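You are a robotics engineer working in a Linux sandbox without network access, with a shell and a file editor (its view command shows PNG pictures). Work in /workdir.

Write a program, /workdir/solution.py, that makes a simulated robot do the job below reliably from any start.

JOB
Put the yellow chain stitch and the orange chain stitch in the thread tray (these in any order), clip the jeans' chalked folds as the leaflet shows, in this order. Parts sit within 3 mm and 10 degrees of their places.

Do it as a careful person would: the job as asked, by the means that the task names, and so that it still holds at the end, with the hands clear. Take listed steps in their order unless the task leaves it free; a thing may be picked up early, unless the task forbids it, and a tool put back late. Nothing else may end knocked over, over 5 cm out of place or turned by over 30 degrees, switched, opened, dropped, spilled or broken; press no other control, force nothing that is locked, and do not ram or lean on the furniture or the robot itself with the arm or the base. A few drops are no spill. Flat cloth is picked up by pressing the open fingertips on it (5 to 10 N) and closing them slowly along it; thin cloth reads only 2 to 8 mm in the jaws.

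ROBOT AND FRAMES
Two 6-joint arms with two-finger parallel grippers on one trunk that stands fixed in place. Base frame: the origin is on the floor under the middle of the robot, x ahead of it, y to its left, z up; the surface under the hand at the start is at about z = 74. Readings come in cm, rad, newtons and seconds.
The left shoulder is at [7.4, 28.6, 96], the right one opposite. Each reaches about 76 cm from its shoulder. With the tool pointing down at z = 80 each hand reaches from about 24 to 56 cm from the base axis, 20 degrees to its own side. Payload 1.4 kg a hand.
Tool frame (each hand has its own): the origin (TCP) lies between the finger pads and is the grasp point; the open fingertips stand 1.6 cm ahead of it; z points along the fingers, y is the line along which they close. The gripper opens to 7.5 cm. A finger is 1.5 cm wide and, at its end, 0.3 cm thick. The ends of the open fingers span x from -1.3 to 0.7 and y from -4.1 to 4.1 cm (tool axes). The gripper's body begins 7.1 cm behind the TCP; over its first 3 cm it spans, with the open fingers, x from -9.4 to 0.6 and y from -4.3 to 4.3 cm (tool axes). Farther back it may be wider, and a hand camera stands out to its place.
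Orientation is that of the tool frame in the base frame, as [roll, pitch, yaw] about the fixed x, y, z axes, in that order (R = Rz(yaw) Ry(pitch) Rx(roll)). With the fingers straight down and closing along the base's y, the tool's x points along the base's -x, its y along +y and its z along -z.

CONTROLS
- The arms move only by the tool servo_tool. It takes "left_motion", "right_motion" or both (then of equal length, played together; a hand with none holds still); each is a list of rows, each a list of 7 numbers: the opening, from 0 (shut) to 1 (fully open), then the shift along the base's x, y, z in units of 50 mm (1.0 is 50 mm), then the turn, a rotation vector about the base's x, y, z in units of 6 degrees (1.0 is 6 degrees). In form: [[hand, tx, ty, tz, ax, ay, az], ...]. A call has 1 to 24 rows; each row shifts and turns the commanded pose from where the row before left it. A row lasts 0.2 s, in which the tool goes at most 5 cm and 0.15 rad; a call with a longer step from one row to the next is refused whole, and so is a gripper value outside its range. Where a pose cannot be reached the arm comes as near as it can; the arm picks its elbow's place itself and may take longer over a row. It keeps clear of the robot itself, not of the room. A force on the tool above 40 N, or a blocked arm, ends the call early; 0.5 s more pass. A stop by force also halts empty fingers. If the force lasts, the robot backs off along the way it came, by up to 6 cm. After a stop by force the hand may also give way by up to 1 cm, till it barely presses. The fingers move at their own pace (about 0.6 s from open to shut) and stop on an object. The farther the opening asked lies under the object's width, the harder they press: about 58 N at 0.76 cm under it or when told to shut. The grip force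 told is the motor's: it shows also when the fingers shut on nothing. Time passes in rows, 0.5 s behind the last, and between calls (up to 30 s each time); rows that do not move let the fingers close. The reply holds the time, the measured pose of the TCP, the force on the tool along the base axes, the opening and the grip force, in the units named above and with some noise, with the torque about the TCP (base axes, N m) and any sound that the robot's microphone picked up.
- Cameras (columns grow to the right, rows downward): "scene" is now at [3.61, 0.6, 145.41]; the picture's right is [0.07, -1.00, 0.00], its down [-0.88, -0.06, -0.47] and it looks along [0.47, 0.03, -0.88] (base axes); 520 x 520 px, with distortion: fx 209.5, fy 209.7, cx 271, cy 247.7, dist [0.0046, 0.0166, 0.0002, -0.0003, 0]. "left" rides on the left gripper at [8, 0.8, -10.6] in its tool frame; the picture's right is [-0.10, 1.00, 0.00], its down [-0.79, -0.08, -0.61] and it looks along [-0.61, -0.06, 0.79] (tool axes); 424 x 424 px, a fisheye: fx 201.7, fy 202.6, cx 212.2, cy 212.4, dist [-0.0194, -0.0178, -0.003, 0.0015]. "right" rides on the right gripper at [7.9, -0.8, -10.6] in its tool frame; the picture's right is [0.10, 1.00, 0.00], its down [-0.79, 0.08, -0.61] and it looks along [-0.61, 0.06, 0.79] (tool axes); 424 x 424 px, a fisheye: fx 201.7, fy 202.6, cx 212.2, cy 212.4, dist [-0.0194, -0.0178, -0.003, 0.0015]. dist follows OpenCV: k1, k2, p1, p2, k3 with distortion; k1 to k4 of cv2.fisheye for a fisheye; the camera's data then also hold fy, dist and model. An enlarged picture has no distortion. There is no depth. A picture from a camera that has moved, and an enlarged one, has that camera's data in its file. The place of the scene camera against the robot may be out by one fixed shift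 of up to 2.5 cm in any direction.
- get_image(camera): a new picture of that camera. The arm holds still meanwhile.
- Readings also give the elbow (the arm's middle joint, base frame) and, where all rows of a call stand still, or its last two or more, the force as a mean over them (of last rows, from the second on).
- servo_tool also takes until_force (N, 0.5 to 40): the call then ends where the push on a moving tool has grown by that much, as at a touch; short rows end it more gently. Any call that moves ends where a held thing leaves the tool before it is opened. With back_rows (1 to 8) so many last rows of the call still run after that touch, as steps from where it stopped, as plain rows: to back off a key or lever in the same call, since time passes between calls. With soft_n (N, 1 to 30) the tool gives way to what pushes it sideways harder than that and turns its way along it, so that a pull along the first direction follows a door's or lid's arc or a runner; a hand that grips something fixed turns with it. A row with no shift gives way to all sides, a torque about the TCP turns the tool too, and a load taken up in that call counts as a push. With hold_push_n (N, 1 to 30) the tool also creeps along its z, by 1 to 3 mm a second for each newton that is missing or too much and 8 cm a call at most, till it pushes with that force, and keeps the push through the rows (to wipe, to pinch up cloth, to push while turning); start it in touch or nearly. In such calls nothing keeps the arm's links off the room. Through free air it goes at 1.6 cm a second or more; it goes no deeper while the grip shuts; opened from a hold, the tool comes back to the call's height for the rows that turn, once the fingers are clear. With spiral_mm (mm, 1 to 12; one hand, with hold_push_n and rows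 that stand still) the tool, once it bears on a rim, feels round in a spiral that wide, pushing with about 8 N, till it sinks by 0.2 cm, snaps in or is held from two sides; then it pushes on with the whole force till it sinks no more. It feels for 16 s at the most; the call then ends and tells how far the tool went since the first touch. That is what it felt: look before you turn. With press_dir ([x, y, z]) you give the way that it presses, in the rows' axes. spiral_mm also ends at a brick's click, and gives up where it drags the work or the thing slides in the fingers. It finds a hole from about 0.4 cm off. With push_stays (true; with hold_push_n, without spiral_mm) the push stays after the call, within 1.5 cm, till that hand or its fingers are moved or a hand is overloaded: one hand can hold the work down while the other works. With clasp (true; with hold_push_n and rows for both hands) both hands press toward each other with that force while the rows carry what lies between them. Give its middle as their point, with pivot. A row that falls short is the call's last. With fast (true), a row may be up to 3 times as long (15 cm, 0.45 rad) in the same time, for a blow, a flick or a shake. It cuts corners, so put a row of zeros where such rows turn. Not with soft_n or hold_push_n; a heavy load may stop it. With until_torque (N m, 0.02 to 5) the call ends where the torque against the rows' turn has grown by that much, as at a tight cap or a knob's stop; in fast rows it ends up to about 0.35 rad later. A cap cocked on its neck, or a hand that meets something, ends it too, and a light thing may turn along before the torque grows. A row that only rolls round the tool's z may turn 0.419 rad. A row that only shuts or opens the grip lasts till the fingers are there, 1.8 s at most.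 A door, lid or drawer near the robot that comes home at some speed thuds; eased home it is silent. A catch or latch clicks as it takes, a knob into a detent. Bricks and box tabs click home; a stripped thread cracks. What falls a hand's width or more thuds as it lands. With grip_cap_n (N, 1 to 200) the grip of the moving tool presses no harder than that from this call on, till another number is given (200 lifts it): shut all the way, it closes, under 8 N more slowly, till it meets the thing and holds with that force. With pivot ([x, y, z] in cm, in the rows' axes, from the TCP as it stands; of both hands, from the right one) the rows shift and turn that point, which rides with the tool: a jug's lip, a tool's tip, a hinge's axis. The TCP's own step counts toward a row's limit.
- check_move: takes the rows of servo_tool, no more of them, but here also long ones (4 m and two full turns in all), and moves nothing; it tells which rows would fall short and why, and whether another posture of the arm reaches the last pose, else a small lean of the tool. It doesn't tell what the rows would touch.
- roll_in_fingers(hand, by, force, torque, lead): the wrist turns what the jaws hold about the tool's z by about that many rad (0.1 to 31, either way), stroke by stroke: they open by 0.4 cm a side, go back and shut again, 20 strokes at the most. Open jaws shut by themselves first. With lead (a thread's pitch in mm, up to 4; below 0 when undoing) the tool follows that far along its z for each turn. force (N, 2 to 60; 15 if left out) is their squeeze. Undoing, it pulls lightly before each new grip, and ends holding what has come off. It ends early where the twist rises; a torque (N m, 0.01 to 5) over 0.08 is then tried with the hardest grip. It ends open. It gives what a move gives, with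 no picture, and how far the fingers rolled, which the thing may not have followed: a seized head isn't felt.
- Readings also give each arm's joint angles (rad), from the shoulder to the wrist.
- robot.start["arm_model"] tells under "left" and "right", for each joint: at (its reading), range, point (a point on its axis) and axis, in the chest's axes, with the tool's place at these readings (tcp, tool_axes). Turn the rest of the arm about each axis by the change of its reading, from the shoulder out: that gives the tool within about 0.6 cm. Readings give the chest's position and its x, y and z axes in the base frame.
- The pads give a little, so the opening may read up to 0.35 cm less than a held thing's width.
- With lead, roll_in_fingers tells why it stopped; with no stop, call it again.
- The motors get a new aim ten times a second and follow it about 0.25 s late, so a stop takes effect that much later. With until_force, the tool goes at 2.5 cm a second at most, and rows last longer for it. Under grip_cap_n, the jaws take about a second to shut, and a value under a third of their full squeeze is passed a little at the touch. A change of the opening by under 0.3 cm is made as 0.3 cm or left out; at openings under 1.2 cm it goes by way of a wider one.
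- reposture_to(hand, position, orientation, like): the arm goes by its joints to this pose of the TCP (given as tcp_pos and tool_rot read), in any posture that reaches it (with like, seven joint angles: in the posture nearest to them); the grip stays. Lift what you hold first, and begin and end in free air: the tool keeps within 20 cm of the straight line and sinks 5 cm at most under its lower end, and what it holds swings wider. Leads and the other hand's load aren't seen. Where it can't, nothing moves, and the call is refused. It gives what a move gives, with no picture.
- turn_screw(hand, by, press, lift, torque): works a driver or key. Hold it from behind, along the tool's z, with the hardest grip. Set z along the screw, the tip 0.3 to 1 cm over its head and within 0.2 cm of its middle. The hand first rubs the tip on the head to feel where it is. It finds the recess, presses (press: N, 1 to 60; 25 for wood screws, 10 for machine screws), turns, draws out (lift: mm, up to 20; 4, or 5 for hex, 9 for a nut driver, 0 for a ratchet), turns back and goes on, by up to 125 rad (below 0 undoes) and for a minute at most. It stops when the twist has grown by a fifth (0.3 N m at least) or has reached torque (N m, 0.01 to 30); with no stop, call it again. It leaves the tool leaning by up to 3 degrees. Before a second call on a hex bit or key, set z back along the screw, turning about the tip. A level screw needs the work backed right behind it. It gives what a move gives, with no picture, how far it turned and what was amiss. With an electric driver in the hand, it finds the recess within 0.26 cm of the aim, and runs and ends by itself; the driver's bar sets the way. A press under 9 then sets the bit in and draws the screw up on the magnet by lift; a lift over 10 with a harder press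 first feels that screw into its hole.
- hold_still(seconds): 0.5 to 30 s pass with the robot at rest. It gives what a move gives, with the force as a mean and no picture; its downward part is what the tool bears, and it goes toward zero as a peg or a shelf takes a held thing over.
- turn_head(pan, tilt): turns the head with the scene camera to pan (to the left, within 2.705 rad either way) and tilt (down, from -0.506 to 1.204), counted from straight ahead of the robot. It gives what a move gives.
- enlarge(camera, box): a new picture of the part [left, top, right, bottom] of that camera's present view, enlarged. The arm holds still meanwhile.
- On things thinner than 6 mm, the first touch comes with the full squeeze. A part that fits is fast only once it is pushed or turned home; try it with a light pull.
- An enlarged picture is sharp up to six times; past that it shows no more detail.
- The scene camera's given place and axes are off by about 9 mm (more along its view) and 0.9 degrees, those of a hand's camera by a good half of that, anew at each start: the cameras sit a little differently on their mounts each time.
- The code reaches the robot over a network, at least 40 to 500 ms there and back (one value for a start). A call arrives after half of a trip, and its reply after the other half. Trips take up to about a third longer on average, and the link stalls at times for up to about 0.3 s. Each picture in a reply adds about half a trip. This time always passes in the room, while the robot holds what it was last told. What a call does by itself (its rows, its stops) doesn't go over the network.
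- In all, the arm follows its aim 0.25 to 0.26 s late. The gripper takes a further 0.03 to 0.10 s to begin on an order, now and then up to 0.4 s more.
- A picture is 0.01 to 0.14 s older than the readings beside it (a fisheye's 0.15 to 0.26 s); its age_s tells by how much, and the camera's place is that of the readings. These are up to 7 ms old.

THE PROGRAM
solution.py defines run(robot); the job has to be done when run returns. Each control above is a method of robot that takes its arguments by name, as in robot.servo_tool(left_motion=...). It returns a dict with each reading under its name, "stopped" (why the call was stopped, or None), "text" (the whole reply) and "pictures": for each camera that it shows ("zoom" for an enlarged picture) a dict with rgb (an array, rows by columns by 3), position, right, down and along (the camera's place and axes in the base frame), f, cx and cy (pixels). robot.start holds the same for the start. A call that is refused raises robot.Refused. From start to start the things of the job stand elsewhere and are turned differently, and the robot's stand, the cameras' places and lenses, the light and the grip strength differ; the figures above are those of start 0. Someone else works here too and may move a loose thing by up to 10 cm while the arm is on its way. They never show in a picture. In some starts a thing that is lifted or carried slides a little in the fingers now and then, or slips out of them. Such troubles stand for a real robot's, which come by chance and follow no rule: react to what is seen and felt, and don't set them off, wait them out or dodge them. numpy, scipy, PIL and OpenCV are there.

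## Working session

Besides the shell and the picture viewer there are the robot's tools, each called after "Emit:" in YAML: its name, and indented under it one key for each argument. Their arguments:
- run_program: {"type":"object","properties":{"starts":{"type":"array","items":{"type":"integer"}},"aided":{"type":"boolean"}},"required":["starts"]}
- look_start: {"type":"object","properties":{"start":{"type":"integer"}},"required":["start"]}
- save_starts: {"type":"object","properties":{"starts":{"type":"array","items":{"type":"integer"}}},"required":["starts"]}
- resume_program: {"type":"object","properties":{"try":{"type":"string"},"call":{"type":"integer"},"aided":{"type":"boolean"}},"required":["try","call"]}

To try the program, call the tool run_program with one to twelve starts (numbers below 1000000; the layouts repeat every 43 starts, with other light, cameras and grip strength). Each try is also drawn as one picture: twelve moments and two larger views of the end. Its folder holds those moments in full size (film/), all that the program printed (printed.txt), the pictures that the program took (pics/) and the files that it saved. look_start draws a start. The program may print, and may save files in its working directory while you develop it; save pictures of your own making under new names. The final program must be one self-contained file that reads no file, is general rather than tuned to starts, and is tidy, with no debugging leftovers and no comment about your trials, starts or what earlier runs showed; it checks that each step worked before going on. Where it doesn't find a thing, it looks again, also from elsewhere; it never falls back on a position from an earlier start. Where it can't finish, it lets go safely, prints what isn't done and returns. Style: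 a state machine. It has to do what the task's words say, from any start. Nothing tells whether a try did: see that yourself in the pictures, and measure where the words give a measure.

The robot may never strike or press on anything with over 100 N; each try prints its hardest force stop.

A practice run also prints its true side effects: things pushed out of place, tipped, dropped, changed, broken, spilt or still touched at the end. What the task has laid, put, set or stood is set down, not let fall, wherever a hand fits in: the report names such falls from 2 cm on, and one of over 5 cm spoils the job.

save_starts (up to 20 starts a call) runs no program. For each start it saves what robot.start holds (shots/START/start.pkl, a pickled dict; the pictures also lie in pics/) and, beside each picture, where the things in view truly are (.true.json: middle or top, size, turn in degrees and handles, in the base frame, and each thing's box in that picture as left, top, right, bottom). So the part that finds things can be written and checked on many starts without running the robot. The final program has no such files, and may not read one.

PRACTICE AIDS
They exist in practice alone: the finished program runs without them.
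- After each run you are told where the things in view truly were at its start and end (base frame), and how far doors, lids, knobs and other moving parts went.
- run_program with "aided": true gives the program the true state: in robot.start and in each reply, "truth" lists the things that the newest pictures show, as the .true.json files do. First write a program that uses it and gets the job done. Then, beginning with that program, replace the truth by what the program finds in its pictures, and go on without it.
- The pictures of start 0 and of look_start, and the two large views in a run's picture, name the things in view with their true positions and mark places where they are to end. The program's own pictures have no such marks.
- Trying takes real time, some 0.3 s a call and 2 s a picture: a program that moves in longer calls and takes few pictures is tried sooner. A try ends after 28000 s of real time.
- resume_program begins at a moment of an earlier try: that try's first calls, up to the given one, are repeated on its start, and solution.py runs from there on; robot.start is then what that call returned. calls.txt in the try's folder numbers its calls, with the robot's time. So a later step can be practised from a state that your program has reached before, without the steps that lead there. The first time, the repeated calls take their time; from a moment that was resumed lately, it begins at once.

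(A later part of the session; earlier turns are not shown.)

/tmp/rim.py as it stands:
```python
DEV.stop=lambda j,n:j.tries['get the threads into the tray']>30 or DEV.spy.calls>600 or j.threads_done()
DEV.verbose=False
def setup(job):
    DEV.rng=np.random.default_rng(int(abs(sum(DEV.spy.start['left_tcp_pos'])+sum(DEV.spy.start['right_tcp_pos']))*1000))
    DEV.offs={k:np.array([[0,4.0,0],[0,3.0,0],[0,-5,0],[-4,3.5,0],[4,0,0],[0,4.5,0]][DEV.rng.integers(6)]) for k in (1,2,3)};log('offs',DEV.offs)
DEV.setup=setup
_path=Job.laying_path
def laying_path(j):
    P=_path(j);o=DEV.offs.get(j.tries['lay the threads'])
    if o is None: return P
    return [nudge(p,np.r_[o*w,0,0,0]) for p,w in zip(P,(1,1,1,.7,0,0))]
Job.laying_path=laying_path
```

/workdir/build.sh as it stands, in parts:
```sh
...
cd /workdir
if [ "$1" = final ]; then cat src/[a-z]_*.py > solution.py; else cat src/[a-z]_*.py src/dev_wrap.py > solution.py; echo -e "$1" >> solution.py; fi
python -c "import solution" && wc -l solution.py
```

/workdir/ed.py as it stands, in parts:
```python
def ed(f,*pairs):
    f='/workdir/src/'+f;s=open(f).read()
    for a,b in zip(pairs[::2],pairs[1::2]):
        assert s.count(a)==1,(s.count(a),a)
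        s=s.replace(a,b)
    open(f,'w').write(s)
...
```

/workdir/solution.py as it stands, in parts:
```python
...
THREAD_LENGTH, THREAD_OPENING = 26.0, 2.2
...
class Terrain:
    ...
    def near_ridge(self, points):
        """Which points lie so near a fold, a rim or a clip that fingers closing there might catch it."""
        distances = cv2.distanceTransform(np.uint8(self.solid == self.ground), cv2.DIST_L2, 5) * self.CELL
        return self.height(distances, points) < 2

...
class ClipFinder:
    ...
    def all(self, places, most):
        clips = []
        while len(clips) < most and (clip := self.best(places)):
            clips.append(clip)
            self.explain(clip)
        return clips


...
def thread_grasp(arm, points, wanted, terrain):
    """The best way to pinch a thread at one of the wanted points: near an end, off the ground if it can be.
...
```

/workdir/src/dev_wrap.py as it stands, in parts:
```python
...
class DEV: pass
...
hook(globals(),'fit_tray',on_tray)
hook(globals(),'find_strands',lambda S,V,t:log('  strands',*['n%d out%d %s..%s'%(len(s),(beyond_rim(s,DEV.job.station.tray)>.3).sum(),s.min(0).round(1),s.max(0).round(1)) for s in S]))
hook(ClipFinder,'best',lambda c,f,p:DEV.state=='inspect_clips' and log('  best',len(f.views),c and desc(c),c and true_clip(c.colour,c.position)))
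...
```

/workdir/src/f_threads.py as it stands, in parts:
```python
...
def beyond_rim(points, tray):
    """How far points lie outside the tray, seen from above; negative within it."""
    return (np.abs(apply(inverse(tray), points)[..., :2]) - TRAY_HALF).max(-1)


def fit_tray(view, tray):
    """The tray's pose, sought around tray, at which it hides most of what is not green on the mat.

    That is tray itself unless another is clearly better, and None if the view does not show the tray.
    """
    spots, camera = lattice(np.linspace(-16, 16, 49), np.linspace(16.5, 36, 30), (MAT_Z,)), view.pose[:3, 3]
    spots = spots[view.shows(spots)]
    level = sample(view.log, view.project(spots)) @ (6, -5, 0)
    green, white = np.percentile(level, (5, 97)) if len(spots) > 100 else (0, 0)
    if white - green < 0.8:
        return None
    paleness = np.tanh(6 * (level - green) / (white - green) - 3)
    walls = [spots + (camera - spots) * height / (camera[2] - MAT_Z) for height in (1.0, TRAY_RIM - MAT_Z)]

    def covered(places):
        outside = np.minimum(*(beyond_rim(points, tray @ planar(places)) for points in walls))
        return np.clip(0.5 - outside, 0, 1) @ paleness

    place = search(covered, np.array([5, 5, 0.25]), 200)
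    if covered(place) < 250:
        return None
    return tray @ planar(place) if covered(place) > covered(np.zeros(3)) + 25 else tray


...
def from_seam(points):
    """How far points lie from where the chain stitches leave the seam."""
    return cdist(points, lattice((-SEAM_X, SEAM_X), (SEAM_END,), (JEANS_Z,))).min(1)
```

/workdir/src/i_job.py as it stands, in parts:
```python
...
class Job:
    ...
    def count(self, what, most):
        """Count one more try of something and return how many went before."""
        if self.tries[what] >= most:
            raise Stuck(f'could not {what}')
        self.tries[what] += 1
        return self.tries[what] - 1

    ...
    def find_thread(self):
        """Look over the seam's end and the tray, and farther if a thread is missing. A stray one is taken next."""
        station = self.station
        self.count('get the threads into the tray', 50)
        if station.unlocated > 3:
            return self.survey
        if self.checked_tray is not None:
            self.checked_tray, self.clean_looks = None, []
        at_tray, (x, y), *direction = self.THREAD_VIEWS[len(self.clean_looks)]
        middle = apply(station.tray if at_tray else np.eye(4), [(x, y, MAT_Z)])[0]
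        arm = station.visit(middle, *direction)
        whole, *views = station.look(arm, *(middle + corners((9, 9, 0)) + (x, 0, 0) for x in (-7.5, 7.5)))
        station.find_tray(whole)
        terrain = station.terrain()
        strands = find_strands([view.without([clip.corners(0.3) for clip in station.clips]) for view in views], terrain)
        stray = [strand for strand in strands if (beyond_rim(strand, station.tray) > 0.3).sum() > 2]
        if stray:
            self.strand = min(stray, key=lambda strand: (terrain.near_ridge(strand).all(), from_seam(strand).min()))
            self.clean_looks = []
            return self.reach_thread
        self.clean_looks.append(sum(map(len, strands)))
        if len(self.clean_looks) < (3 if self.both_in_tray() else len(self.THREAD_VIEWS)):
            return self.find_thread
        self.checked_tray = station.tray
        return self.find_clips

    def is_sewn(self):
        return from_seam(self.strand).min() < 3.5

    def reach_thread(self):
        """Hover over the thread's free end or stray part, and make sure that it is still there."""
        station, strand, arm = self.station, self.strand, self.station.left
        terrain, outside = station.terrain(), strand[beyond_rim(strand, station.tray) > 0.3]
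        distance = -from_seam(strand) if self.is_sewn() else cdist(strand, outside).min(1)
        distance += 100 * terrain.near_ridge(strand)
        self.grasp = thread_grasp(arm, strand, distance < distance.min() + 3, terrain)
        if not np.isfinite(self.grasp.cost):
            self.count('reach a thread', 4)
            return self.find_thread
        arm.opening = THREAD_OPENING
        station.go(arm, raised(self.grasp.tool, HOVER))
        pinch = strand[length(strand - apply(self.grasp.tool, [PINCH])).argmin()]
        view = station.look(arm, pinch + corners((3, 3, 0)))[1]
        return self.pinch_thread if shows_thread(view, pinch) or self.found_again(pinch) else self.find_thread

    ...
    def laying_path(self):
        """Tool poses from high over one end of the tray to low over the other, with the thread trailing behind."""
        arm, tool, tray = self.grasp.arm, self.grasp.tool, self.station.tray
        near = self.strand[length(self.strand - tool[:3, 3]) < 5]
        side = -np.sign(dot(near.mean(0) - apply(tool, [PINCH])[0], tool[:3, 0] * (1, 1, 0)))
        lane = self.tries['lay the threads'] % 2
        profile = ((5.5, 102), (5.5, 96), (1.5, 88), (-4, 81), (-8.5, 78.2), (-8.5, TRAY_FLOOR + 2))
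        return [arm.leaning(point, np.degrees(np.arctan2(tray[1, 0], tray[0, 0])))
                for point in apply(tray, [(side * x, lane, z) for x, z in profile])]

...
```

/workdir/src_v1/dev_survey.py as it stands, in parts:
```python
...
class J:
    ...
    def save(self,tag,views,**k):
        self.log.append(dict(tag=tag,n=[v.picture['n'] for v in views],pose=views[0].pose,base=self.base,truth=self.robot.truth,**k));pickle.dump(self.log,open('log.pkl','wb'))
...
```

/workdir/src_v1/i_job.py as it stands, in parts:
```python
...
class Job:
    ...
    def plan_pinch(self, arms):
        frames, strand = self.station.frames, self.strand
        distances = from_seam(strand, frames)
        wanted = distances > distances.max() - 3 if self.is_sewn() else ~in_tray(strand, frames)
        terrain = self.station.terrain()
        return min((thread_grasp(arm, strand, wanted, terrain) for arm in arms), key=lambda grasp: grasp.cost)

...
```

Emit:
run_program:
  starts: [181,182,183,184,185,187,188,190,191,192]
  aided: true

```text
start 181: the program ran to its end; ended at 210 s after 118 calls; force stops 0; side effects: none; picture: runs/035_start181/film.png
truly, at the start (base frame, cm): tray top [50.5, 36.0, 75.3], turned 0.0 degrees; red fold clip middle [40.5, -19.0, 77.2], turned 0.0 degrees; red fold clip middle [45.5, -19.0, 77.2], turned 0.0 degrees; red fold clip middle [50.5, -19.0, 77.2], turned 0.0 degrees; red fold clip middle [55.5, -19.0, 77.2], turned 0.0 degrees; red fold clip middle [60.5, -19.0, 77.2], turned 0.0 degrees; green dart clip middle [57.2, -22.6, 76.7], turned -87.0 degrees; green dart clip middle [63.6, -32.3, 75.8], turned 90.0 degrees; green dart clip middle [37.8, -30.0, 76.7], turned 174.0 degrees; green dart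 clip middle [56.3, -40.3, 75.8], turned -18.0 degrees; jeans on the padded form middle [50.5, 4.5, 77.2], turned -90.0 degrees; unpicking board middle [50.5, 6.0, 75.0], turned -90.0 degrees
truly, at the end (base frame, cm): yellow chain stitch middle [49.5, 33.9, 75.4]; tray top [50.5, 36.0, 75.3], turned 0.0 degrees; orange chain stitch middle [49.3, 34.3, 75.4]; red fold clip middle [40.5, -19.0, 77.2], turned 0.0 degrees; red fold clip middle [45.5, -19.0, 77.2], turned 0.0 degrees; red fold clip middle [50.5, -19.0, 77.2], turned 0.0 degrees; red fold clip middle [55.5, -19.0, 77.2], turned 0.0 degrees; red fold clip middle [60.5, -19.0, 77.2], turned 0.0 degrees; green dart clip middle [57.2, -22.6, 76.7], turned -87.0 degrees; green dart clip middle [63.6, -32.3, 75.8], turned 90.0 degrees; green dart clip middle [37.8, -30.0, 76.7], turned 174.0 degrees; green dart clip middle [56.3, -40.3, 75.8], turned -18.0 degrees; thread tray middle [50.5, 36.0, 76.0], turned 0.0 degrees; small blue jeans middle [74.9, 58.4, 77.0], its own corners (two of the hem, then the upper outer ends) [[74.2, 59.5, 74.2], [66.6, 58.7, 74.6], [64.6, 53.0, 75.6], [74.3, 64.3, 80.1]], the middle of its top edge [75.2, 57.1, 77.6], 22% lying open; unpicking board middle [50.5, 6.0, 75.0], turned -90.0 degrees; jeans on the padded form middle [50.5, 4.5, 77.2], turned -90.0 degrees
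Not done: no red clip sits right at the mark at x = 0.0, y = 12.0 cm.
Not done: no red clip sits right at the mark at x = 0.0, y = 7.8 cm.
Not done: no red clip sits right at the mark at x = 0.0, y = 3.6 cm.
Not done: no red clip sits right at the mark at x = 0.0, y = -0.6 cm.
Not done: no red clip sits right at the mark at x = 0.0, y = -4.8 cm.
Not done: no green clip sits right at the mark at x = 7.8, y = 12.2 cm.
Not done: no green clip sits right at the mark at x = 7.8, y = 7.3 cm.
Not done: no green clip sits right at the mark at x = -7.8, y = 12.2 cm.
Not done: no green clip sits right at the mark at x = -7.8, y = 7.3 cm.

start 182: the program ran to its end; ended at 191 s after 110 calls; force stops 0; side effects: none; picture: runs/035_start182/film.png
truly, at the start (base frame, cm): tray top [45.5, 21.0, 75.3], turned 0.0 degrees; red fold clip middle [35.5, -34.0, 77.2], turned 0.0 degrees; red fold clip middle [40.5, -34.0, 77.2], turned 0.0 degrees; red fold clip middle [45.5, -34.0, 77.2], turned 0.0 degrees; red fold clip middle [50.5, -34.0, 77.2], turned 0.0 degrees; red fold clip middle [55.5, -34.0, 77.2], turned 0.0 degrees; green dart clip middle [37.5, -48.5, 74.6], turned 121.0 degrees; green dart clip middle [45.1, -51.7, 75.8], turned -6.0 degrees; green dart clip middle [56.4, -42.9, 76.7], turned -134.0 degrees; green dart clip middle [29.8, -40.3, 76.7], turned 145.0 degrees; jeans on the padded form middle [45.5, -10.5, 77.2], turned -90.0 degrees; unpicking board middle [45.5, -9.0, 75.0], turned -90.0 degrees; thread tray middle [45.5, 21.0, 76.0], turned 0.0 degrees
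truly, at the end (base frame, cm): yellow chain stitch middle [40.8, 24.9, 75.4]; tray top [45.5, 21.0, 75.3], turned 0.0 degrees; orange chain stitch middle [46.7, 22.2, 75.4]; red fold clip middle [35.5, -34.0, 77.2], turned 0.0 degrees; red fold clip middle [40.5, -34.0, 77.2], turned 0.0 degrees; red fold clip middle [45.5, -34.0, 77.2], turned 0.0 degrees; red fold clip middle [50.5, -34.0, 77.2], turned 0.0 degrees; red fold clip middle [55.5, -34.0, 77.2], turned 0.0 degrees; green dart clip middle [37.5, -48.5, 74.6], turned 121.0 degrees; green dart clip middle [45.1, -51.7, 75.8], turned -6.0 degrees; green dart clip middle [56.4, -42.9, 76.7], turned -134.0 degrees; green dart clip middle [29.8, -40.3, 76.7], turned 145.0 degrees; thread tray middle [45.5, 21.0, 76.0], turned 0.0 degrees; small blue jeans middle [69.9, 43.4, 77.0], its own corners (two of the hem, then the upper outer ends) [[69.2, 44.5, 74.2], [61.6, 43.7, 74.6], [59.6, 38.0, 75.6], [69.3, 49.3, 80.1]], the middle of its top edge [70.2, 42.1, 77.6], 22% lying open; unpicking board middle [45.5, -9.0, 75.0], turned -90.0 degrees; jeans on the padded form middle [45.5, -10.5, 77.2], turned -90.0 degrees
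Not done: no red clip sits right at the mark at x = 0.0, y = 12.0 cm.
Not done: no red clip sits right at the mark at x = 0.0, y = 7.8 cm.
Not done: no red clip sits right at the mark at x = 0.0, y = 3.6 cm.
Not done: no red clip sits right at the mark at x = 0.0, y = -0.6 cm.
Not done: no red clip sits right at the mark at x = 0.0, y = -4.8 cm.
Not done: no green clip sits right at the mark at x = 7.8, y = 12.2 cm.
Not done: no green clip sits right at the mark at x = 7.8, y = 7.3 cm.
Not done: no green clip sits right at the mark at x = -7.8, y = 12.2 cm.
Not done: no green clip sits right at the mark at x = -7.8, y = 7.3 cm.

start 183: the program ran to its end; ended at 226 s after 119 calls; force stops 0; side effects: none; picture: runs/035_start183/film.png
truly, at the start (base frame, cm): yellow chain stitch middle [44.1, 11.1, 77.5]; tray top [45.5, 36.0, 75.3], turned 0.0 degrees; red fold clip middle [35.5, -19.0, 77.2], turned 0.0 degrees; red fold clip middle [40.5, -19.0, 77.2], turned 0.0 degrees; red fold clip middle [45.5, -19.0, 77.2], turned 0.0 degrees; red fold clip middle [50.5, -19.0, 77.2], turned 0.0 degrees; red fold clip middle [55.5, -19.0, 77.2], turned 0.0 degrees; green dart clip middle [33.0, -22.2, 76.7], turned 159.0 degrees; green dart clip middle [55.2, -22.6, 76.7], turned 54.0 degrees; green dart clip middle [32.6, -29.6, 76.7], turned -145.0 degrees; green dart clip middle [30.1, -25.0, 76.7], turned 69.0 degrees; jeans on the padded form middle [45.5, 4.5, 77.2], turned -90.0 degrees; unpicking board middle [45.5, 6.0, 75.0], turned -90.0 degrees; thread tray middle [45.5, 36.0, 76.0], turned 0.0 degrees
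truly, at the end (base frame, cm): yellow chain stitch middle [45.1, 38.1, 75.4]; tray top [45.5, 36.0, 75.3], turned 0.0 degrees; orange chain stitch middle [42.2, 35.8, 75.4]; red fold clip middle [35.5, -19.0, 77.2], turned 0.0 degrees; red fold clip middle [40.5, -19.0, 77.2], turned 0.0 degrees; red fold clip middle [45.5, -19.0, 77.2], turned 0.0 degrees; red fold clip middle [50.5, -19.0, 77.2], turned 0.0 degrees; red fold clip middle [55.5, -19.0, 77.2], turned 0.0 degrees; green dart clip middle [33.0, -22.2, 76.7], turned 159.0 degrees; green dart clip middle [55.2, -22.6, 76.7], turned 54.0 degrees; green dart clip middle [32.6, -29.6, 76.7], turned -145.0 degrees; green dart clip middle [30.1, -25.0, 76.7], turned 69.0 degrees; thread tray middle [45.5, 36.0, 76.0], turned 0.0 degrees; small blue jeans middle [69.9, 58.4, 77.0], its own corners (two of the hem, then the upper outer ends) [[69.2, 59.6, 74.2], [61.5, 58.7, 74.6], [59.6, 53.0, 75.6], [69.3, 64.3, 80.1]], the middle of its top edge [70.2, 57.2, 77.6], 22% lying open; unpicking board middle [45.5, 6.0, 75.0], turned -90.0 degrees; jeans on the padded form middle [45.5, 4.5, 77.2], turned -90.0 degrees
Not done: no red clip sits right at the mark at x = 0.0, y = 12.0 cm.
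Not done: no red clip sits right at the mark at x = 0.0, y = 7.8 cm.
Not done: no red clip sits right at the mark at x = 0.0, y = 3.6 cm.
Not done: no red clip sits right at the mark at x = 0.0, y = -0.6 cm.
Not done: no red clip sits right at the mark at x = 0.0, y = -4.8 cm.
Not done: no green clip sits right at the mark at x = 7.8, y = 12.2 cm.
Not done: no green clip sits right at the mark at x = 7.8, y = 7.3 cm.
Not done: no green clip sits right at the mark at x = -7.8, y = 12.2 cm.
Not done: no green clip sits right at the mark at x = -7.8, y = 7.3 cm.

start 184: the program ran to its end; ended at 233 s after 110 calls; force stops 0; side effects: none; picture: runs/035_start184/film.png
truly, at the start (base frame, cm): tray top [50.5, 41.0, 75.3], turned 0.0 degrees; red fold clip middle [40.5, -14.0, 77.2], turned 0.0 degrees; red fold clip middle [45.5, -14.0, 77.2], turned 0.0 degrees; red fold clip middle [50.5, -14.0, 77.2], turned 0.0 degrees; red fold clip middle [55.5, -14.0, 77.2], turned 0.0 degrees; red fold clip middle [60.5, -14.0, 77.2], turned 0.0 degrees; green dart clip middle [47.0, -17.0, 76.7], turned 53.0 degrees; green dart clip middle [43.6, -31.9, 75.8], turned 52.0 degrees; green dart clip middle [36.8, -23.5, 76.7], turned -33.0 degrees; green dart clip middle [40.8, -18.0, 76.7], turned 29.0 degrees; jeans on the padded form middle [50.5, 9.5, 77.2], turned -90.0 degrees; unpicking board middle [50.5, 11.0, 75.0], turned -90.0 degrees; thread tray middle [50.5, 41.0, 76.0], turned 0.0 degrees
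truly, at the end (base frame, cm): yellow chain stitch middle [48.1, 46.3, 75.5]; tray top [50.5, 41.0, 75.3], turned 0.0 degrees; orange chain stitch middle [49.5, 43.5, 75.4]; red fold clip middle [40.5, -14.0, 77.2], turned 0.0 degrees; red fold clip middle [45.5, -14.0, 77.2], turned 0.0 degrees; red fold clip middle [50.5, -14.0, 77.2], turned 0.0 degrees; red fold clip middle [55.5, -14.0, 77.2], turned 0.0 degrees; red fold clip middle [60.5, -14.0, 77.2], turned 0.0 degrees; green dart clip middle [47.0, -17.0, 76.7], turned 53.0 degrees; green dart clip middle [43.6, -31.9, 75.8], turned 52.0 degrees; green dart clip middle [36.8, -23.5, 76.7], turned -33.0 degrees; green dart clip middle [40.8, -18.0, 76.7], turned 29.0 degrees; thread tray middle [50.5, 41.0, 76.0], turned 0.0 degrees; small blue jeans middle [74.9, 63.4, 77.0], its own corners (two of the hem, then the upper outer ends) [[74.2, 64.6, 74.2], [66.5, 63.7, 74.6], [64.6, 58.0, 75.6], [74.3, 69.3, 80.1]], the middle of its top edge [75.2, 62.2, 77.6], 22% lying open; unpicking board middle [50.5, 11.0, 75.0], turned -90.0 degrees; jeans on the padded form middle [50.5, 9.5, 77.2], turned -90.0 degrees
Not done: no red clip sits right at the mark at x = 0.0, y = 12.0 cm.
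Not done: no red clip sits right at the mark at x = 0.0, y = 7.8 cm.
Not done: no red clip sits right at the mark at x = 0.0, y = 3.6 cm.
Not done: no red clip sits right at the mark at x = 0.0, y = -0.6 cm.
Not done: no red clip sits right at the mark at x = 0.0, y = -4.8 cm.
Not done: no green clip sits right at the mark at x = 7.8, y = 12.2 cm.
Not done: no green clip sits right at the mark at x = 7.8, y = 7.3 cm.
Not done: no green clip sits right at the mark at x = -7.8, y = 12.2 cm.
Not done: no green clip sits right at the mark at x = -7.8, y = 7.3 cm.

start 185: the program ran to its end; ended at 198 s after 112 calls; force stops 0; side effects: none; picture: runs/035_start185/film.png
truly, at the start (base frame, cm): tray top [50.5, 31.0, 75.3], turned 0.0 degrees; red fold clip middle [40.5, -24.0, 77.2], turned 0.0 degrees; red fold clip middle [45.5, -24.0, 77.2], turned 0.0 degrees; red fold clip middle [50.5, -24.0, 77.2], turned 0.0 degrees; red fold clip middle [55.5, -24.0, 77.2], turned 0.0 degrees; red fold clip middle [60.5, -24.0, 77.2], turned 0.0 degrees; green dart clip middle [37.0, -29.9, 76.7], turned -32.0 degrees; green dart clip middle [40.2, -35.7, 76.7], turned -90.0 degrees; green dart clip middle [43.4, -41.7, 75.8], turned -135.0 degrees; green dart clip middle [47.5, -40.5, 75.8], turned 111.0 degrees; jeans on the padded form middle [50.5, -0.5, 77.2], turned -90.0 degrees; unpicking board middle [50.5, 1.0, 75.0], turned -90.0 degrees; thread tray middle [50.5, 31.0, 76.0], turned 0.0 degrees
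truly, at the end (base frame, cm): yellow chain stitch middle [49.6, 33.0, 75.4]; tray top [50.5, 31.0, 75.3], turned 0.0 degrees; orange chain stitch middle [51.7, 31.5, 75.4]; red fold clip middle [40.5, -24.0, 77.2], turned 0.0 degrees; red fold clip middle [45.5, -24.0, 77.2], turned 0.0 degrees; red fold clip middle [50.5, -24.0, 77.2], turned 0.0 degrees; red fold clip middle [55.5, -24.0, 77.2], turned 0.0 degrees; red fold clip middle [60.5, -24.0, 77.2], turned 0.0 degrees; green dart clip middle [37.0, -29.9, 76.7], turned -32.0 degrees; green dart clip middle [40.2, -35.7, 76.7], turned -90.0 degrees; green dart clip middle [43.4, -41.7, 75.8], turned -135.0 degrees; green dart clip middle [47.5, -40.5, 75.8], turned 111.0 degrees; thread tray middle [50.5, 31.0, 76.0], turned 0.0 degrees; small blue jeans middle [74.9, 53.4, 77.0], its own corners (two of the hem, then the upper outer ends) [[74.2, 54.5, 74.2], [66.6, 53.7, 74.6], [64.6, 48.0, 75.6], [74.3, 59.3, 80.1]], the middle of its top edge [75.2, 52.1, 77.6], 22% lying open; unpicking board middle [50.5, 1.0, 75.0], turned -90.0 degrees; jeans on the padded form middle [50.5, -0.5, 77.2], turned -90.0 degrees
Not done: no red clip sits right at the mark at x = 0.0, y = 12.0 cm.
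Not done: no red clip sits right at the mark at x = 0.0, y = 7.8 cm.
Not done: no red clip sits right at the mark at x = 0.0, y = 3.6 cm.
Not done: no red clip sits right at the mark at x = 0.0, y = -0.6 cm.
Not done: no red clip sits right at the mark at x = 0.0, y = -4.8 cm.
Not done: no green clip sits right at the mark at x = 7.8, y = 12.2 cm.
Not done: no green clip sits right at the mark at x = 7.8, y = 7.3 cm.
Not done: no green clip sits right at the mark at x = -7.8, y = 12.2 cm.
Not done: no green clip sits right at the mark at x = -7.8, y = 7.3 cm.

start 187: the program ran to its end; ended at 202 s after 116 calls; force stops 0; side effects: none; picture: runs/035_start187/film.png
truly, at the start (base frame, cm): tray top [45.5, 26.0, 75.3], turned 0.0 degrees; red fold clip middle [35.5, -29.0, 77.2], turned 0.0 degrees; red fold clip middle [40.5, -29.0, 77.2], turned 0.0 degrees; red fold clip middle [45.5, -29.0, 77.2], turned 0.0 degrees; red fold clip middle [50.5, -29.0, 77.2], turned 0.0 degrees; red fold clip middle [55.5, -29.0, 77.2], turned 0.0 degrees; green dart clip middle [56.2, -39.9, 76.7], turned 51.0 degrees; green dart clip middle [34.9, -46.0, 75.8], turned 179.0 degrees; green dart clip middle [53.3, -40.9, 76.7], turned -79.0 degrees; green dart clip middle [40.3, -46.1, 75.8], turned 38.0 degrees; jeans on the padded form middle [45.5, -5.5, 77.2], turned -90.0 degrees; unpicking board middle [45.5, -4.0, 75.0], turned -90.0 degrees; thread tray middle [45.5, 26.0, 76.0], turned 0.0 degrees
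truly, at the end (base frame, cm): yellow chain stitch middle [43.2, 31.1, 75.5]; tray top [45.5, 26.0, 75.3], turned 0.0 degrees; orange chain stitch middle [42.4, 27.0, 75.4]; red fold clip middle [35.5, -29.0, 77.2], turned 0.0 degrees; red fold clip middle [40.5, -29.0, 77.2], turned 0.0 degrees; red fold clip middle [45.5, -29.0, 77.2], turned 0.0 degrees; red fold clip middle [50.5, -29.0, 77.2], turned 0.0 degrees; red fold clip middle [55.5, -29.0, 77.2], turned 0.0 degrees; green dart clip middle [56.2, -39.9, 76.7], turned 51.0 degrees; green dart clip middle [34.9, -46.0, 75.8], turned 179.0 degrees; green dart clip middle [53.3, -40.9, 76.7], turned -79.0 degrees; green dart clip middle [40.3, -46.1, 75.8], turned 38.0 degrees; thread tray middle [45.5, 26.0, 76.0], turned 0.0 degrees; small blue jeans middle [69.9, 48.4, 77.0], its own corners (two of the hem, then the upper outer ends) [[69.2, 49.5, 74.2], [61.6, 48.7, 74.6], [59.6, 43.0, 75.6], [69.3, 54.3, 80.1]], the middle of its top edge [70.2, 47.1, 77.6], 22% lying open; unpicking board middle [45.5, -4.0, 75.0], turned -90.0 degrees; jeans on the padded form middle [45.5, -5.5, 77.2], turned -90.0 degrees
Not done: no red clip sits right at the mark at x = 0.0, y = 12.0 cm.
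Not done: no red clip sits right at the mark at x = 0.0, y = 7.8 cm.
Not done: no red clip sits right at the mark at x = 0.0, y = 3.6 cm.
Not done: no red clip sits right at the mark at x = 0.0, y = -0.6 cm.
Not done: no red clip sits right at the mark at x = 0.0, y = -4.8 cm.
Not done: no green clip sits right at the mark at x = 7.8, y = 12.2 cm.
Not done: no green clip sits right at the mark at x = 7.8, y = 7.3 cm.
Not done: no green clip sits right at the mark at x = -7.8, y = 12.2 cm.
Not done: no green clip sits right at the mark at x = -7.8, y = 7.3 cm.

start 188: the program ran to its end; ended at 257 s after 118 calls; force stops 0; side effects: none; picture: runs/035_start188/film.png
truly, at the start (base frame, cm): tray top [45.5, 41.0, 75.3], turned 0.0 degrees; red fold clip middle [35.5, -14.0, 77.2], turned 0.0 degrees; red fold clip middle [40.5, -14.0, 77.2], turned 0.0 degrees; red fold clip middle [45.5, -14.0, 77.2], turned 0.0 degrees; red fold clip middle [50.5, -14.0, 77.2], turned 0.0 degrees; red fold clip middle [55.5, -14.0, 77.2], turned 0.0 degrees; green dart clip middle [36.6, -28.0, 74.6], turned 115.0 degrees; green dart clip middle [37.3, -20.0, 76.7], turned -70.0 degrees; green dart clip middle [56.0, -24.6, 76.7], turned 142.0 degrees; green dart clip middle [32.4, -18.0, 76.7], turned 10.0 degrees; jeans on the padded form middle [45.5, 9.5, 77.2], turned -90.0 degrees; unpicking board middle [45.5, 11.0, 75.0], turned -90.0 degrees; thread tray middle [45.5, 41.0, 76.0], turned 0.0 degrees
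truly, at the end (base frame, cm): yellow chain stitch middle [44.0, 43.4, 75.4]; tray top [45.5, 41.0, 75.3], turned 0.0 degrees; orange chain stitch middle [45.9, 43.6, 75.4]; red fold clip middle [35.5, -14.0, 77.2], turned 0.0 degrees; red fold clip middle [40.5, -14.0, 77.2], turned 0.0 degrees; red fold clip middle [45.5, -14.0, 77.2], turned 0.0 degrees; red fold clip middle [50.5, -14.0, 77.2], turned 0.0 degrees; red fold clip middle [55.5, -14.0, 77.2], turned 0.0 degrees; green dart clip middle [36.6, -28.0, 74.6], turned 115.0 degrees; green dart clip middle [37.3, -20.0, 76.7], turned -70.0 degrees; green dart clip middle [56.0, -24.6, 76.7], turned 142.0 degrees; green dart clip middle [32.4, -18.0, 76.7], turned 10.0 degrees; thread tray middle [45.5, 41.0, 76.0], turned 0.0 degrees; small blue jeans middle [69.9, 63.4, 77.0], its own corners (two of the hem, then the upper outer ends) [[69.2, 64.5, 74.2], [61.6, 63.7, 74.6], [59.6, 58.0, 75.6], [69.3, 69.3, 80.1]], the middle of its top edge [70.2, 62.1, 77.6], 22% lying open; unpicking board middle [45.5, 11.0, 75.0], turned -90.0 degrees; jeans on the padded form middle [45.5, 9.5, 77.2], turned -90.0 degrees
Not done: no red clip sits right at the mark at x = 0.0, y = 12.0 cm.
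Not done: no red clip sits right at the mark at x = 0.0, y = 7.8 cm.
Not done: no red clip sits right at the mark at x = 0.0, y = 3.6 cm.
Not done: no red clip sits right at the mark at x = 0.0, y = -0.6 cm.
Not done: no red clip sits right at the mark at x = 0.0, y = -4.8 cm.
Not done: no green clip sits right at the mark at x = 7.8, y = 12.2 cm.
Not done: no green clip sits right at the mark at x = 7.8, y = 7.3 cm.
Not done: no green clip sits right at the mark at x = -7.8, y = 12.2 cm.
Not done: no green clip sits right at the mark at x = -7.8, y = 7.3 cm.

start 190: the program ran to its end; ended at 224 s after 120 calls; force stops 0; side effects: none; picture: runs/035_start190/film.png
truly, at the start (base frame, cm): tray top [55.5, 31.0, 75.3], turned 0.0 degrees; red fold clip middle [45.5, -24.0, 77.2], turned 0.0 degrees; red fold clip middle [50.5, -24.0, 77.2], turned 0.0 degrees; red fold clip middle [55.5, -24.0, 77.2], turned 0.0 degrees; red fold clip middle [60.5, -24.0, 77.2], turned 0.0 degrees; red fold clip middle [65.5, -24.0, 77.2], turned 0.0 degrees; green dart clip middle [45.9, -27.0, 76.7], turned 125.0 degrees; green dart clip middle [54.5, -39.6, 75.8], turned -133.0 degrees; green dart clip middle [59.6, -37.9, 74.6], turned -5.0 degrees; green dart clip middle [47.9, -35.8, 76.7], turned 39.0 degrees; jeans on the padded form middle [55.5, -0.5, 77.2], turned -90.0 degrees; unpicking board middle [55.5, 1.0, 75.0], turned -90.0 degrees; thread tray middle [55.5, 31.0, 76.0], turned 0.0 degrees
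truly, at the end (base frame, cm): yellow chain stitch middle [56.5, 32.1, 75.4]; tray top [55.5, 31.0, 75.3], turned 0.0 degrees; orange chain stitch middle [52.7, 34.0, 75.4]; red fold clip middle [45.5, -24.0, 77.2], turned 0.0 degrees; red fold clip middle [50.5, -24.0, 77.2], turned 0.0 degrees; red fold clip middle [55.5, -24.0, 77.2], turned 0.0 degrees; red fold clip middle [60.5, -24.0, 77.2], turned 0.0 degrees; red fold clip middle [65.5, -24.0, 77.2], turned 0.0 degrees; green dart clip middle [45.9, -27.0, 76.7], turned 125.0 degrees; green dart clip middle [54.5, -39.6, 75.8], turned -133.0 degrees; green dart clip middle [59.6, -37.9, 74.6], turned -5.0 degrees; green dart clip middle [47.9, -35.8, 76.7], turned 39.0 degrees; thread tray middle [55.5, 31.0, 76.0], turned 0.0 degrees; unpicking board middle [55.5, 1.0, 75.0], turned -90.0 degrees; jeans on the padded form middle [55.5, -0.5, 77.2], turned -90.0 degrees; small blue jeans middle [79.9, 53.4, 77.0], its own corners (two of the hem, then the upper outer ends) [[79.2, 54.5, 74.2], [71.6, 53.7, 74.6], [69.6, 48.0, 75.6], [79.3, 59.3, 80.1]], the middle of its top edge [80.2, 52.1, 77.6], 22% lying open
Not done: no red clip sits right at the mark at x = 0.0, y = 12.0 cm.
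Not done: no red clip sits right at the mark at x = 0.0, y = 7.8 cm.
Not done: no red clip sits right at the mark at x = 0.0, y = 3.6 cm.
Not done: no red clip sits right at the mark at x = 0.0, y = -0.6 cm.
Not done: no red clip sits right at the mark at x = 0.0, y = -4.8 cm.
Not done: no green clip sits right at the mark at x = 7.8, y = 12.2 cm.
Not done: no green clip sits right at the mark at x = 7.8, y = 7.3 cm.
Not done: no green clip sits right at the mark at x = -7.8, y = 12.2 cm.
Not done: no green clip sits right at the mark at x = -7.8, y = 7.3 cm.

start 191: the program ran to its end; ended at 238 s after 145 calls; force stops 0; side effects: none; picture: runs/035_start191/film.png
truly, at the start (base frame, cm): yellow chain stitch middle [34.1, 6.1, 77.5]; tray top [35.5, 31.0, 75.3], turned 0.0 degrees; orange chain stitch middle [36.9, 6.1, 77.5]; red fold clip middle [25.5, -24.0, 77.2], turned 0.0 degrees; red fold clip middle [30.5, -24.0, 77.2], turned 0.0 degrees; red fold clip middle [35.5, -24.0, 77.2], turned 0.0 degrees; red fold clip middle [40.5, -24.0, 77.2], turned 0.0 degrees; red fold clip middle [45.5, -24.0, 77.2], turned 0.0 degrees; green dart clip middle [30.6, -42.8, 75.8], turned 137.0 degrees; green dart clip middle [21.6, -32.0, 76.7], turned -27.0 degrees; green dart clip middle [34.4, -27.9, 76.7], turned 138.0 degrees; green dart clip middle [40.5, -39.6, 75.8], turned -86.0 degrees; jeans on the padded form middle [35.5, -0.5, 77.2], turned -90.0 degrees; unpicking board middle [35.5, 1.0, 75.0], turned -90.0 degrees; thread tray middle [35.5, 31.0, 76.0], turned 0.0 degrees; taking-in leaflet middle [70.2, -1.5, 87.3], turned -90.0 degrees
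truly, at the end (base frame, cm): yellow chain stitch middle [34.1, 37.3, 74.9]; tray top [35.5, 31.0, 75.3], turned 0.0 degrees; orange chain stitch middle [36.5, 32.7, 75.4]; red fold clip middle [25.5, -24.0, 77.2], turned 0.0 degrees; red fold clip middle [30.5, -24.0, 77.2], turned 0.0 degrees; red fold clip middle [35.5, -24.0, 77.2], turned 0.0 degrees; red fold clip middle [40.5, -24.0, 77.2], turned 0.0 degrees; red fold clip middle [45.5, -24.0, 77.2], turned 0.0 degrees; green dart clip middle [30.6, -42.8, 75.8], turned 137.0 degrees; green dart clip middle [21.6, -32.0, 76.7], turned -27.0 degrees; green dart clip middle [34.4, -27.9, 76.7], turned 138.0 degrees; green dart clip middle [40.5, -39.6, 75.8], turned -86.0 degrees; thread tray middle [35.5, 31.0, 76.0], turned 0.0 degrees; small blue jeans middle [59.9, 53.4, 77.0], its own corners (two of the hem, then the upper outer ends) [[59.2, 54.5, 74.2], [51.6, 53.7, 74.6], [49.6, 48.0, 75.6], [59.3, 59.3, 80.1]], the middle of its top edge [60.2, 52.1, 77.6], 22% lying open
Stopping: could not reach a thread
Not done: the chain stitches were not both seen in the thread tray.
Not done: no red clip sits right at the mark at x = 0.0, y = 12.0 cm.
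Not done: no red clip sits right at the mark at x = 0.0, y = 7.8 cm.
Not done: no red clip sits right at the mark at x = 0.0, y = 3.6 cm.
Not done: no red clip sits right at the mark at x = 0.0, y = -0.6 cm.
Not done: no red clip sits right at the mark at x = 0.0, y = -4.8 cm.
Not done: no green clip sits right at the mark at x = 7.8, y = 12.2 cm.
Not done: no green clip sits right at the mark at x = 7.8, y = 7.3 cm.
Not done: no green clip sits right at the mark at x = -7.8, y = 12.2 cm.
Not done: no green clip sits right at the mark at x = -7.8, y = 7.3 cm.

start 192: the program ran to its end; ended at 304 s after 151 calls; force stops 0; side effects: none; picture: runs/035_start192/film.png
truly, at the start (base frame, cm): tray top [50.5, 36.0, 75.3], turned 0.0 degrees; red fold clip middle [40.5, -19.0, 77.2], turned 0.0 degrees; red fold clip middle [45.5, -19.0, 77.2], turned 0.0 degrees; red fold clip middle [50.5, -19.0, 77.2], turned 0.0 degrees; red fold clip middle [55.5, -19.0, 77.2], turned 0.0 degrees; red fold clip middle [60.5, -19.0, 77.2], turned 0.0 degrees; green dart clip middle [56.0, -33.4, 74.6], turned 121.0 degrees; green dart clip middle [57.9, -37.7, 75.8], turned -43.0 degrees; green dart clip middle [62.4, -21.9, 76.7], turned -83.0 degrees; green dart clip middle [43.8, -29.9, 76.7], turned -91.0 degrees; jeans on the padded form middle [50.5, 4.5, 77.2], turned -90.0 degrees; unpicking board middle [50.5, 6.0, 75.0], turned -90.0 degrees
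truly, at the end (base frame, cm): yellow chain stitch middle [46.0, 37.9, 75.4]; tray top [50.5, 36.0, 75.3], turned 0.0 degrees; orange chain stitch middle [50.0, 37.5, 75.4]; red fold clip middle [40.5, -19.0, 77.2], turned 0.0 degrees; red fold clip middle [45.5, -19.0, 77.2], turned 0.0 degrees; red fold clip middle [50.5, -19.0, 77.2], turned 0.0 degrees; red fold clip middle [55.5, -19.0, 77.2], turned 0.0 degrees; red fold clip middle [60.5, -19.0, 77.2], turned 0.0 degrees; green dart clip middle [56.0, -33.4, 74.6], turned 121.0 degrees; green dart clip middle [57.9, -37.7, 75.8], turned -43.0 degrees; green dart clip middle [62.4, -21.9, 76.7], turned -83.0 degrees; green dart clip middle [43.8, -29.9, 76.7], turned -91.0 degrees; thread tray middle [50.5, 36.0, 76.0], turned 0.0 degrees; small blue jeans middle [74.9, 58.4, 77.0], its own corners (two of the hem, then the upper outer ends) [[74.2, 59.5, 74.2], [66.6, 58.7, 74.6], [64.6, 53.0, 75.6], [74.3, 64.3, 80.1]], the middle of its top edge [75.2, 57.1, 77.6], 22% lying open; unpicking board middle [50.5, 6.0, 75.0], turned -90.0 degrees; jeans on the padded form middle [50.5, 4.5, 77.2], turned -90.0 degrees
Not done: no red clip sits right at the mark at x = 0.0, y = 12.0 cm.
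Not done: no red clip sits right at the mark at x = 0.0, y = 7.8 cm.
Not done: no red clip sits right at the mark at x = 0.0, y = 3.6 cm.
Not done: no red clip sits right at the mark at x = 0.0, y = -0.6 cm.
Not done: no red clip sits right at the mark at x = 0.0, y = -4.8 cm.
Not done: no green clip sits right at the mark at x = 7.8, y = 12.2 cm.
Not done: no green clip sits right at the mark at x = 7.8, y = 7.3 cm.
Not done: no green clip sits right at the mark at x = -7.8, y = 12.2 cm.
Not done: no green clip sits right at the mark at x = -7.8, y = 7.3 cm.
```

```bash
cd /workdir && for s in 184 187 191 192; do echo == $s; grep -E "offs|strands|grasp|EXC" runs/035_start$s/log.txt | cut -c1-230 | tail -9; done; cat > lastv.py <<'E'
import sys,glob
from PIL import Image,ImageDraw
D=sorted(sum((glob.glob(a) for a in sys.argv[1:]),[]))
M=Image.new('RGB',(400*5,400*((len(D)+4)//5)))
for i,d in enumerate(D):
    f=sorted(glob.glob(d+'/pics/*_left.png'))[-2]
    im=Image.open(f).convert('RGB');im=im.crop((40,0,384,260)).resize((400,302),Image.LANCZOS);ImageDraw.Draw(im).text((3,3),d[5:],fill=(255,0,255))
    M.paste(im,((i%5)*400,(i//5)*305))
M.crop((0,0,2000,305*((len(D)+4)//5))).save('m1.png')
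E
python lastv.py 'runs/035*'
```

```text
== 184
0 offs {1: array([0. , 4.5, 0. ]), 2: array([0., 4., 0.]), 3: array([ 0, -5,  0])}
53   strands n58 out58 [-3.2 11.3 75.2]..[-1.  16.5 78.4] n56 out56 [ 1.  11.3 75.2]..[ 3.4 16.5 78.4]
57   grasp left [-3.05 16.27 77.19] h-88 t30 w 0.0 room 2.2 cost -3.2 cpu 0.3
74   strands n55 out55 [ 1.  11.3 75.2]..[ 3.4 16.5 78.4]
78   grasp left [ 3.03 16.25 77.26] h-85 t30 w 0.0 room 2.2 cost -2.9 cpu 0.4
99   strands n65 out0 [-9.4 27.4 75.4]..[-3.4 30.5 75.4]
104   strands n148 out0 [-9.4 27.3 75.4]..[-1.8 36.2 77.1] n40 out0 [ 1.6 34.8 76.3]..[ 8.9 35.3 77.1]
110   strands n126 out0 [-9.4 27.3 75.4]..[-2.5 34.9 76.6] n14 out0 [ 3.6 34.5 75.9]..[ 6.7 34.6 75.9]
== 187
0 offs {1: array([0. , 4.5, 0. ]), 2: array([-4. ,  3.5,  0. ]), 3: array([0., 3., 0.])}
60   strands n66 out66 [-3.4 11.3 75.2]..[-1.  16.5 78.4] n59 out59 [ 1.  11.3 75.2]..[ 3.4 16.5 78.4]
64   grasp left [-3.05 16.25 77.23] h-87 t30 w 0.0 room 2.2 cost -3.7 cpu 0.3
82   strands n53 out53 [ 1.  11.8 75.2]..[ 3.4 16.5 78.4]
86   grasp left [ 2.99 16.24 77.25] h-87 t30 w 0.0 room 2.2 cost -3.1 cpu 0.4
105   strands n83 out0 [-9.2 26.  75.4]..[-3.5 30.5 75.4]
110   strands n66 out0 [-9.1 27.7 75.4]..[-6.7 36.2 77.1] n93 out0 [-4.2 28.6 75.4]..[ 5.5 34.9 76.3] n50 out0 [-2.2 36.  76.7]..[ 7.9 36.2 77.1]
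116   strands n79 out0 [-9.1 26.  75.4]..[-3.5 31.2 75.4]
== 191
117   strands n26 out0 [-9.7 29.8 75.4]..[-5.6 30.4 75.4]
122   strands n161 out0 [-9.6 29.7 75.4]..[ 8.4 35.2 77.1] n45 out0 [-9.5 31.1 75.4]..[-6.1 36.2 77.1] n30 out30 [-5.8 37.6 74.1]..[-1.1 38.  74.6] n28 out28 [ 5.3 37.6 74.1]..[ 9.7 38.6 74.6]
122   grasp left [-5.22 37.9  75.65] h149 t-0 w 0.0 room 2.2 cost inf cpu 0.0
128   strands n24 out0 [-9.7 29.8 75.4]..[-5.6 30.4 75.4]
133   strands n154 out0 [-9.6 29.7 75.4]..[ 8.4 35.2 77.1] n44 out0 [-9.5 31.1 75.4]..[-6.1 36.2 77.1] n31 out31 [-5.7 37.6 74.1]..[-1.3 38.  74.6] n29 out29 [ 5.3 37.6 74.1]..[ 9.7 38.6 74.6]
133   grasp left [-5.2  37.91 75.65] h148 t-0 w 0.0 room 2.2 cost inf cpu 0.0
138   strands n24 out0 [-9.7 29.8 75.4]..[-5.5 30.4 75.4]
143   strands n158 out0 [-9.6 29.7 75.4]..[ 8.4 35.2 77.1] n44 out0 [-9.5 31.  75.4]..[-6.1 36.2 77.1] n31 out31 [-5.7 37.6 74.1]..[-1.  38.  74.6] n28 out28 [ 5.3 37.6 74.1]..[ 9.7 38.6 74.6]
143   EXC Stuck('could not reach a thread')
== 192
61   grasp left [-3.03 16.25 77.24] h-90 t30 w 0.0 room 2.2 cost -3.9 cpu 0.3
80   strands n55 out55 [ 1.  11.3 75.2]..[ 3.3 16.5 78.4]
84   grasp left [ 3.07 16.25 77.23] h-95 t30 w 0.0 room 2.2 cost -3.0 cpu 0.3
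112   strands n67 out0 [-9.  26.6 75.4]..[-1.3 30.  75.4]
117   strands n64 out0 [-9.4 29.9 75.4]..[-4.8 36.2 77.1] n109 out0 [-9.  26.6 75.4]..[ 0.7 35.2 77.1] n39 out39 [-4.7 37.6 74.1]..[ 1.5 38.3 74.6] n31 out0 [ 4.1 32.9 75.4]..[ 9.2 35.3 77.1]
122   grasp left [-4.26 38.03 75.65] h72 t-0 w 0.0 room 2.2 cost 2.4 cpu 1.1
140   strands n104 out0 [-9.9 26.5 75.4]..[-1.5 30.7 75.4]
145   strands n260 out0 [-9.9 26.5 75.4]..[ 3.5 35.2 77.1] n34 out0 [ 4.1 32.8 75.4]..[ 9.2 35.2 77.1]
151   strands n239 out0 [-9.9 26.5 75.4]..[ 3.4 34.7 76.2] n28 out0 [ 4.4 32.9 75.4]..[ 9.3 34.8 76.3]
```

View /workdir/m1.png

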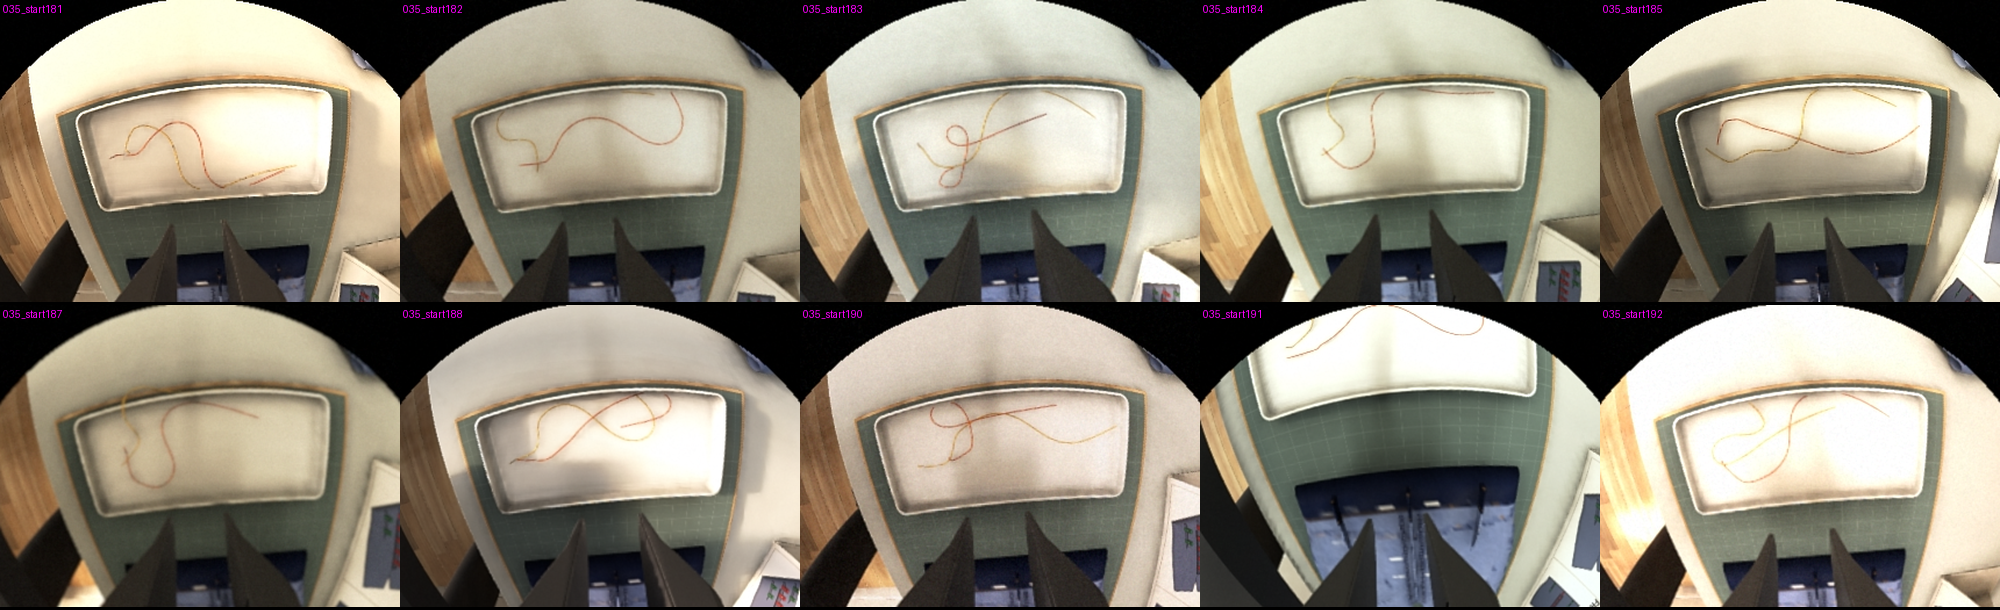

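```bash
cd /workdir && python - <<'E'
from ed import *
ed('f_threads.py','''def fit_tray(view, tray):''','''def astray(points, tray):
    """Which points of a thread lie on the tray's rim or outside it."""
    return beyond_rim(points, tray) > -0.25


def fit_tray(view, tray):''')
ed('i_job.py','''        stray = [strand for strand in strands if (beyond_rim(strand, station.tray) > 0.3).sum() > 2]
        if stray:
            self.strand = min(stray, key=lambda strand: (terrain.near_ridge(strand).all(), from_seam(strand).min()))
            self.clean_looks = []
            return self.reach_thread
''','''        stray = [strand for strand in strands if astray(strand, station.tray).sum() > 1]
        if stray:
            self.clean_looks = []
            if self.plan_pinch(stray, terrain):
                return self.reach_thread
            self.count('reach a thread', 4)
            return self.find_thread
''')
ed('i_job.py','''    def reach_thread(self):
        """Hover over the thread's free end or stray part, and make sure that it is still there."""
        station, strand, arm = self.station, self.strand, self.station.left
        terrain, outside = station.terrain(), strand[beyond_rim(strand, station.tray) > 0.3]
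        distance = -from_seam(strand) if self.is_sewn() else cdist(strand, outside).min(1)
        distance += 100 * terrain.near_ridge(strand)
        self.grasp = thread_grasp(arm, strand, distance < distance.min() + 3, terrain)
        if not np.isfinite(self.grasp.cost):
            self.count('reach a thread', 4)
            return self.find_thread
        arm.opening = THREAD_OPENING
''','''    def plan_pinch(self, strands, terrain):
        """Choose a strand and a grasp near its free end or stray part, else anywhere. Tells whether there is one."""
        strands.sort(key=lambda strand: (terrain.near_ridge(strand).all(), from_seam(strand).min()))
        for strand, leeway in itertools.product(strands, (3, THREAD_LENGTH)):
            self.strand, outside = strand, strand[astray(strand, self.station.tray)]
            distance = -from_seam(strand) if self.is_sewn() else cdist(strand, outside).min(1)
            distance += 100 * terrain.near_ridge(strand)
            self.grasp = thread_grasp(self.station.left, strand, distance < distance.min() + leeway, terrain)
            if np.isfinite(self.grasp.cost):
                return True
        return False

    def reach_thread(self):
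        """Hover over the thread, and make sure that it is still there."""
        station, strand, arm = self.station, self.strand, self.grasp.arm
        arm.opening = THREAD_OPENING
''','''lane = self.tries['lay the threads'] % 2
''','''lane = self.tries['lay the threads'] % 2 - 0.5
''')
ed('dev_wrap.py',"(beyond_rim(s,DEV.job.station.tray)>.3).sum()","astray(s,DEV.job.station.tray).sum()")
E
sed -i 's/\[\[0,4.0,0\],\[0,3.0,0\],\[0,-5,0\],\[-4,3.5,0\],\[4,0,0\],\[0,4.5,0\]\]/[[0,5.5,0],[0,5.0,0],[0,-6,0],[-4,5.5,0],[7,0,0],[0,6.2,0]]/' /tmp/rim.py
echo "Job.report=lambda j:print('threads',j.threads_done(),j.clean_looks)" >> /tmp/rim.py
./build.sh "$(cat /tmp/rim.py)"; awk 'length>120' src/[a-z]_*.py; grep -c astray solution.py; grep offs= solution.py | cut -c1-200
```

```text
1983 solution.py
4
    DEV.offs={k:np.array([[0,5.5,0],[0,5.0,0],[0,-6,0],[-4,5.5,0],[7,0,0],[0,6.2,0]][DEV.rng.integers(6)]) for k in (1,2,3)};log('offs',DEV.offs)
```

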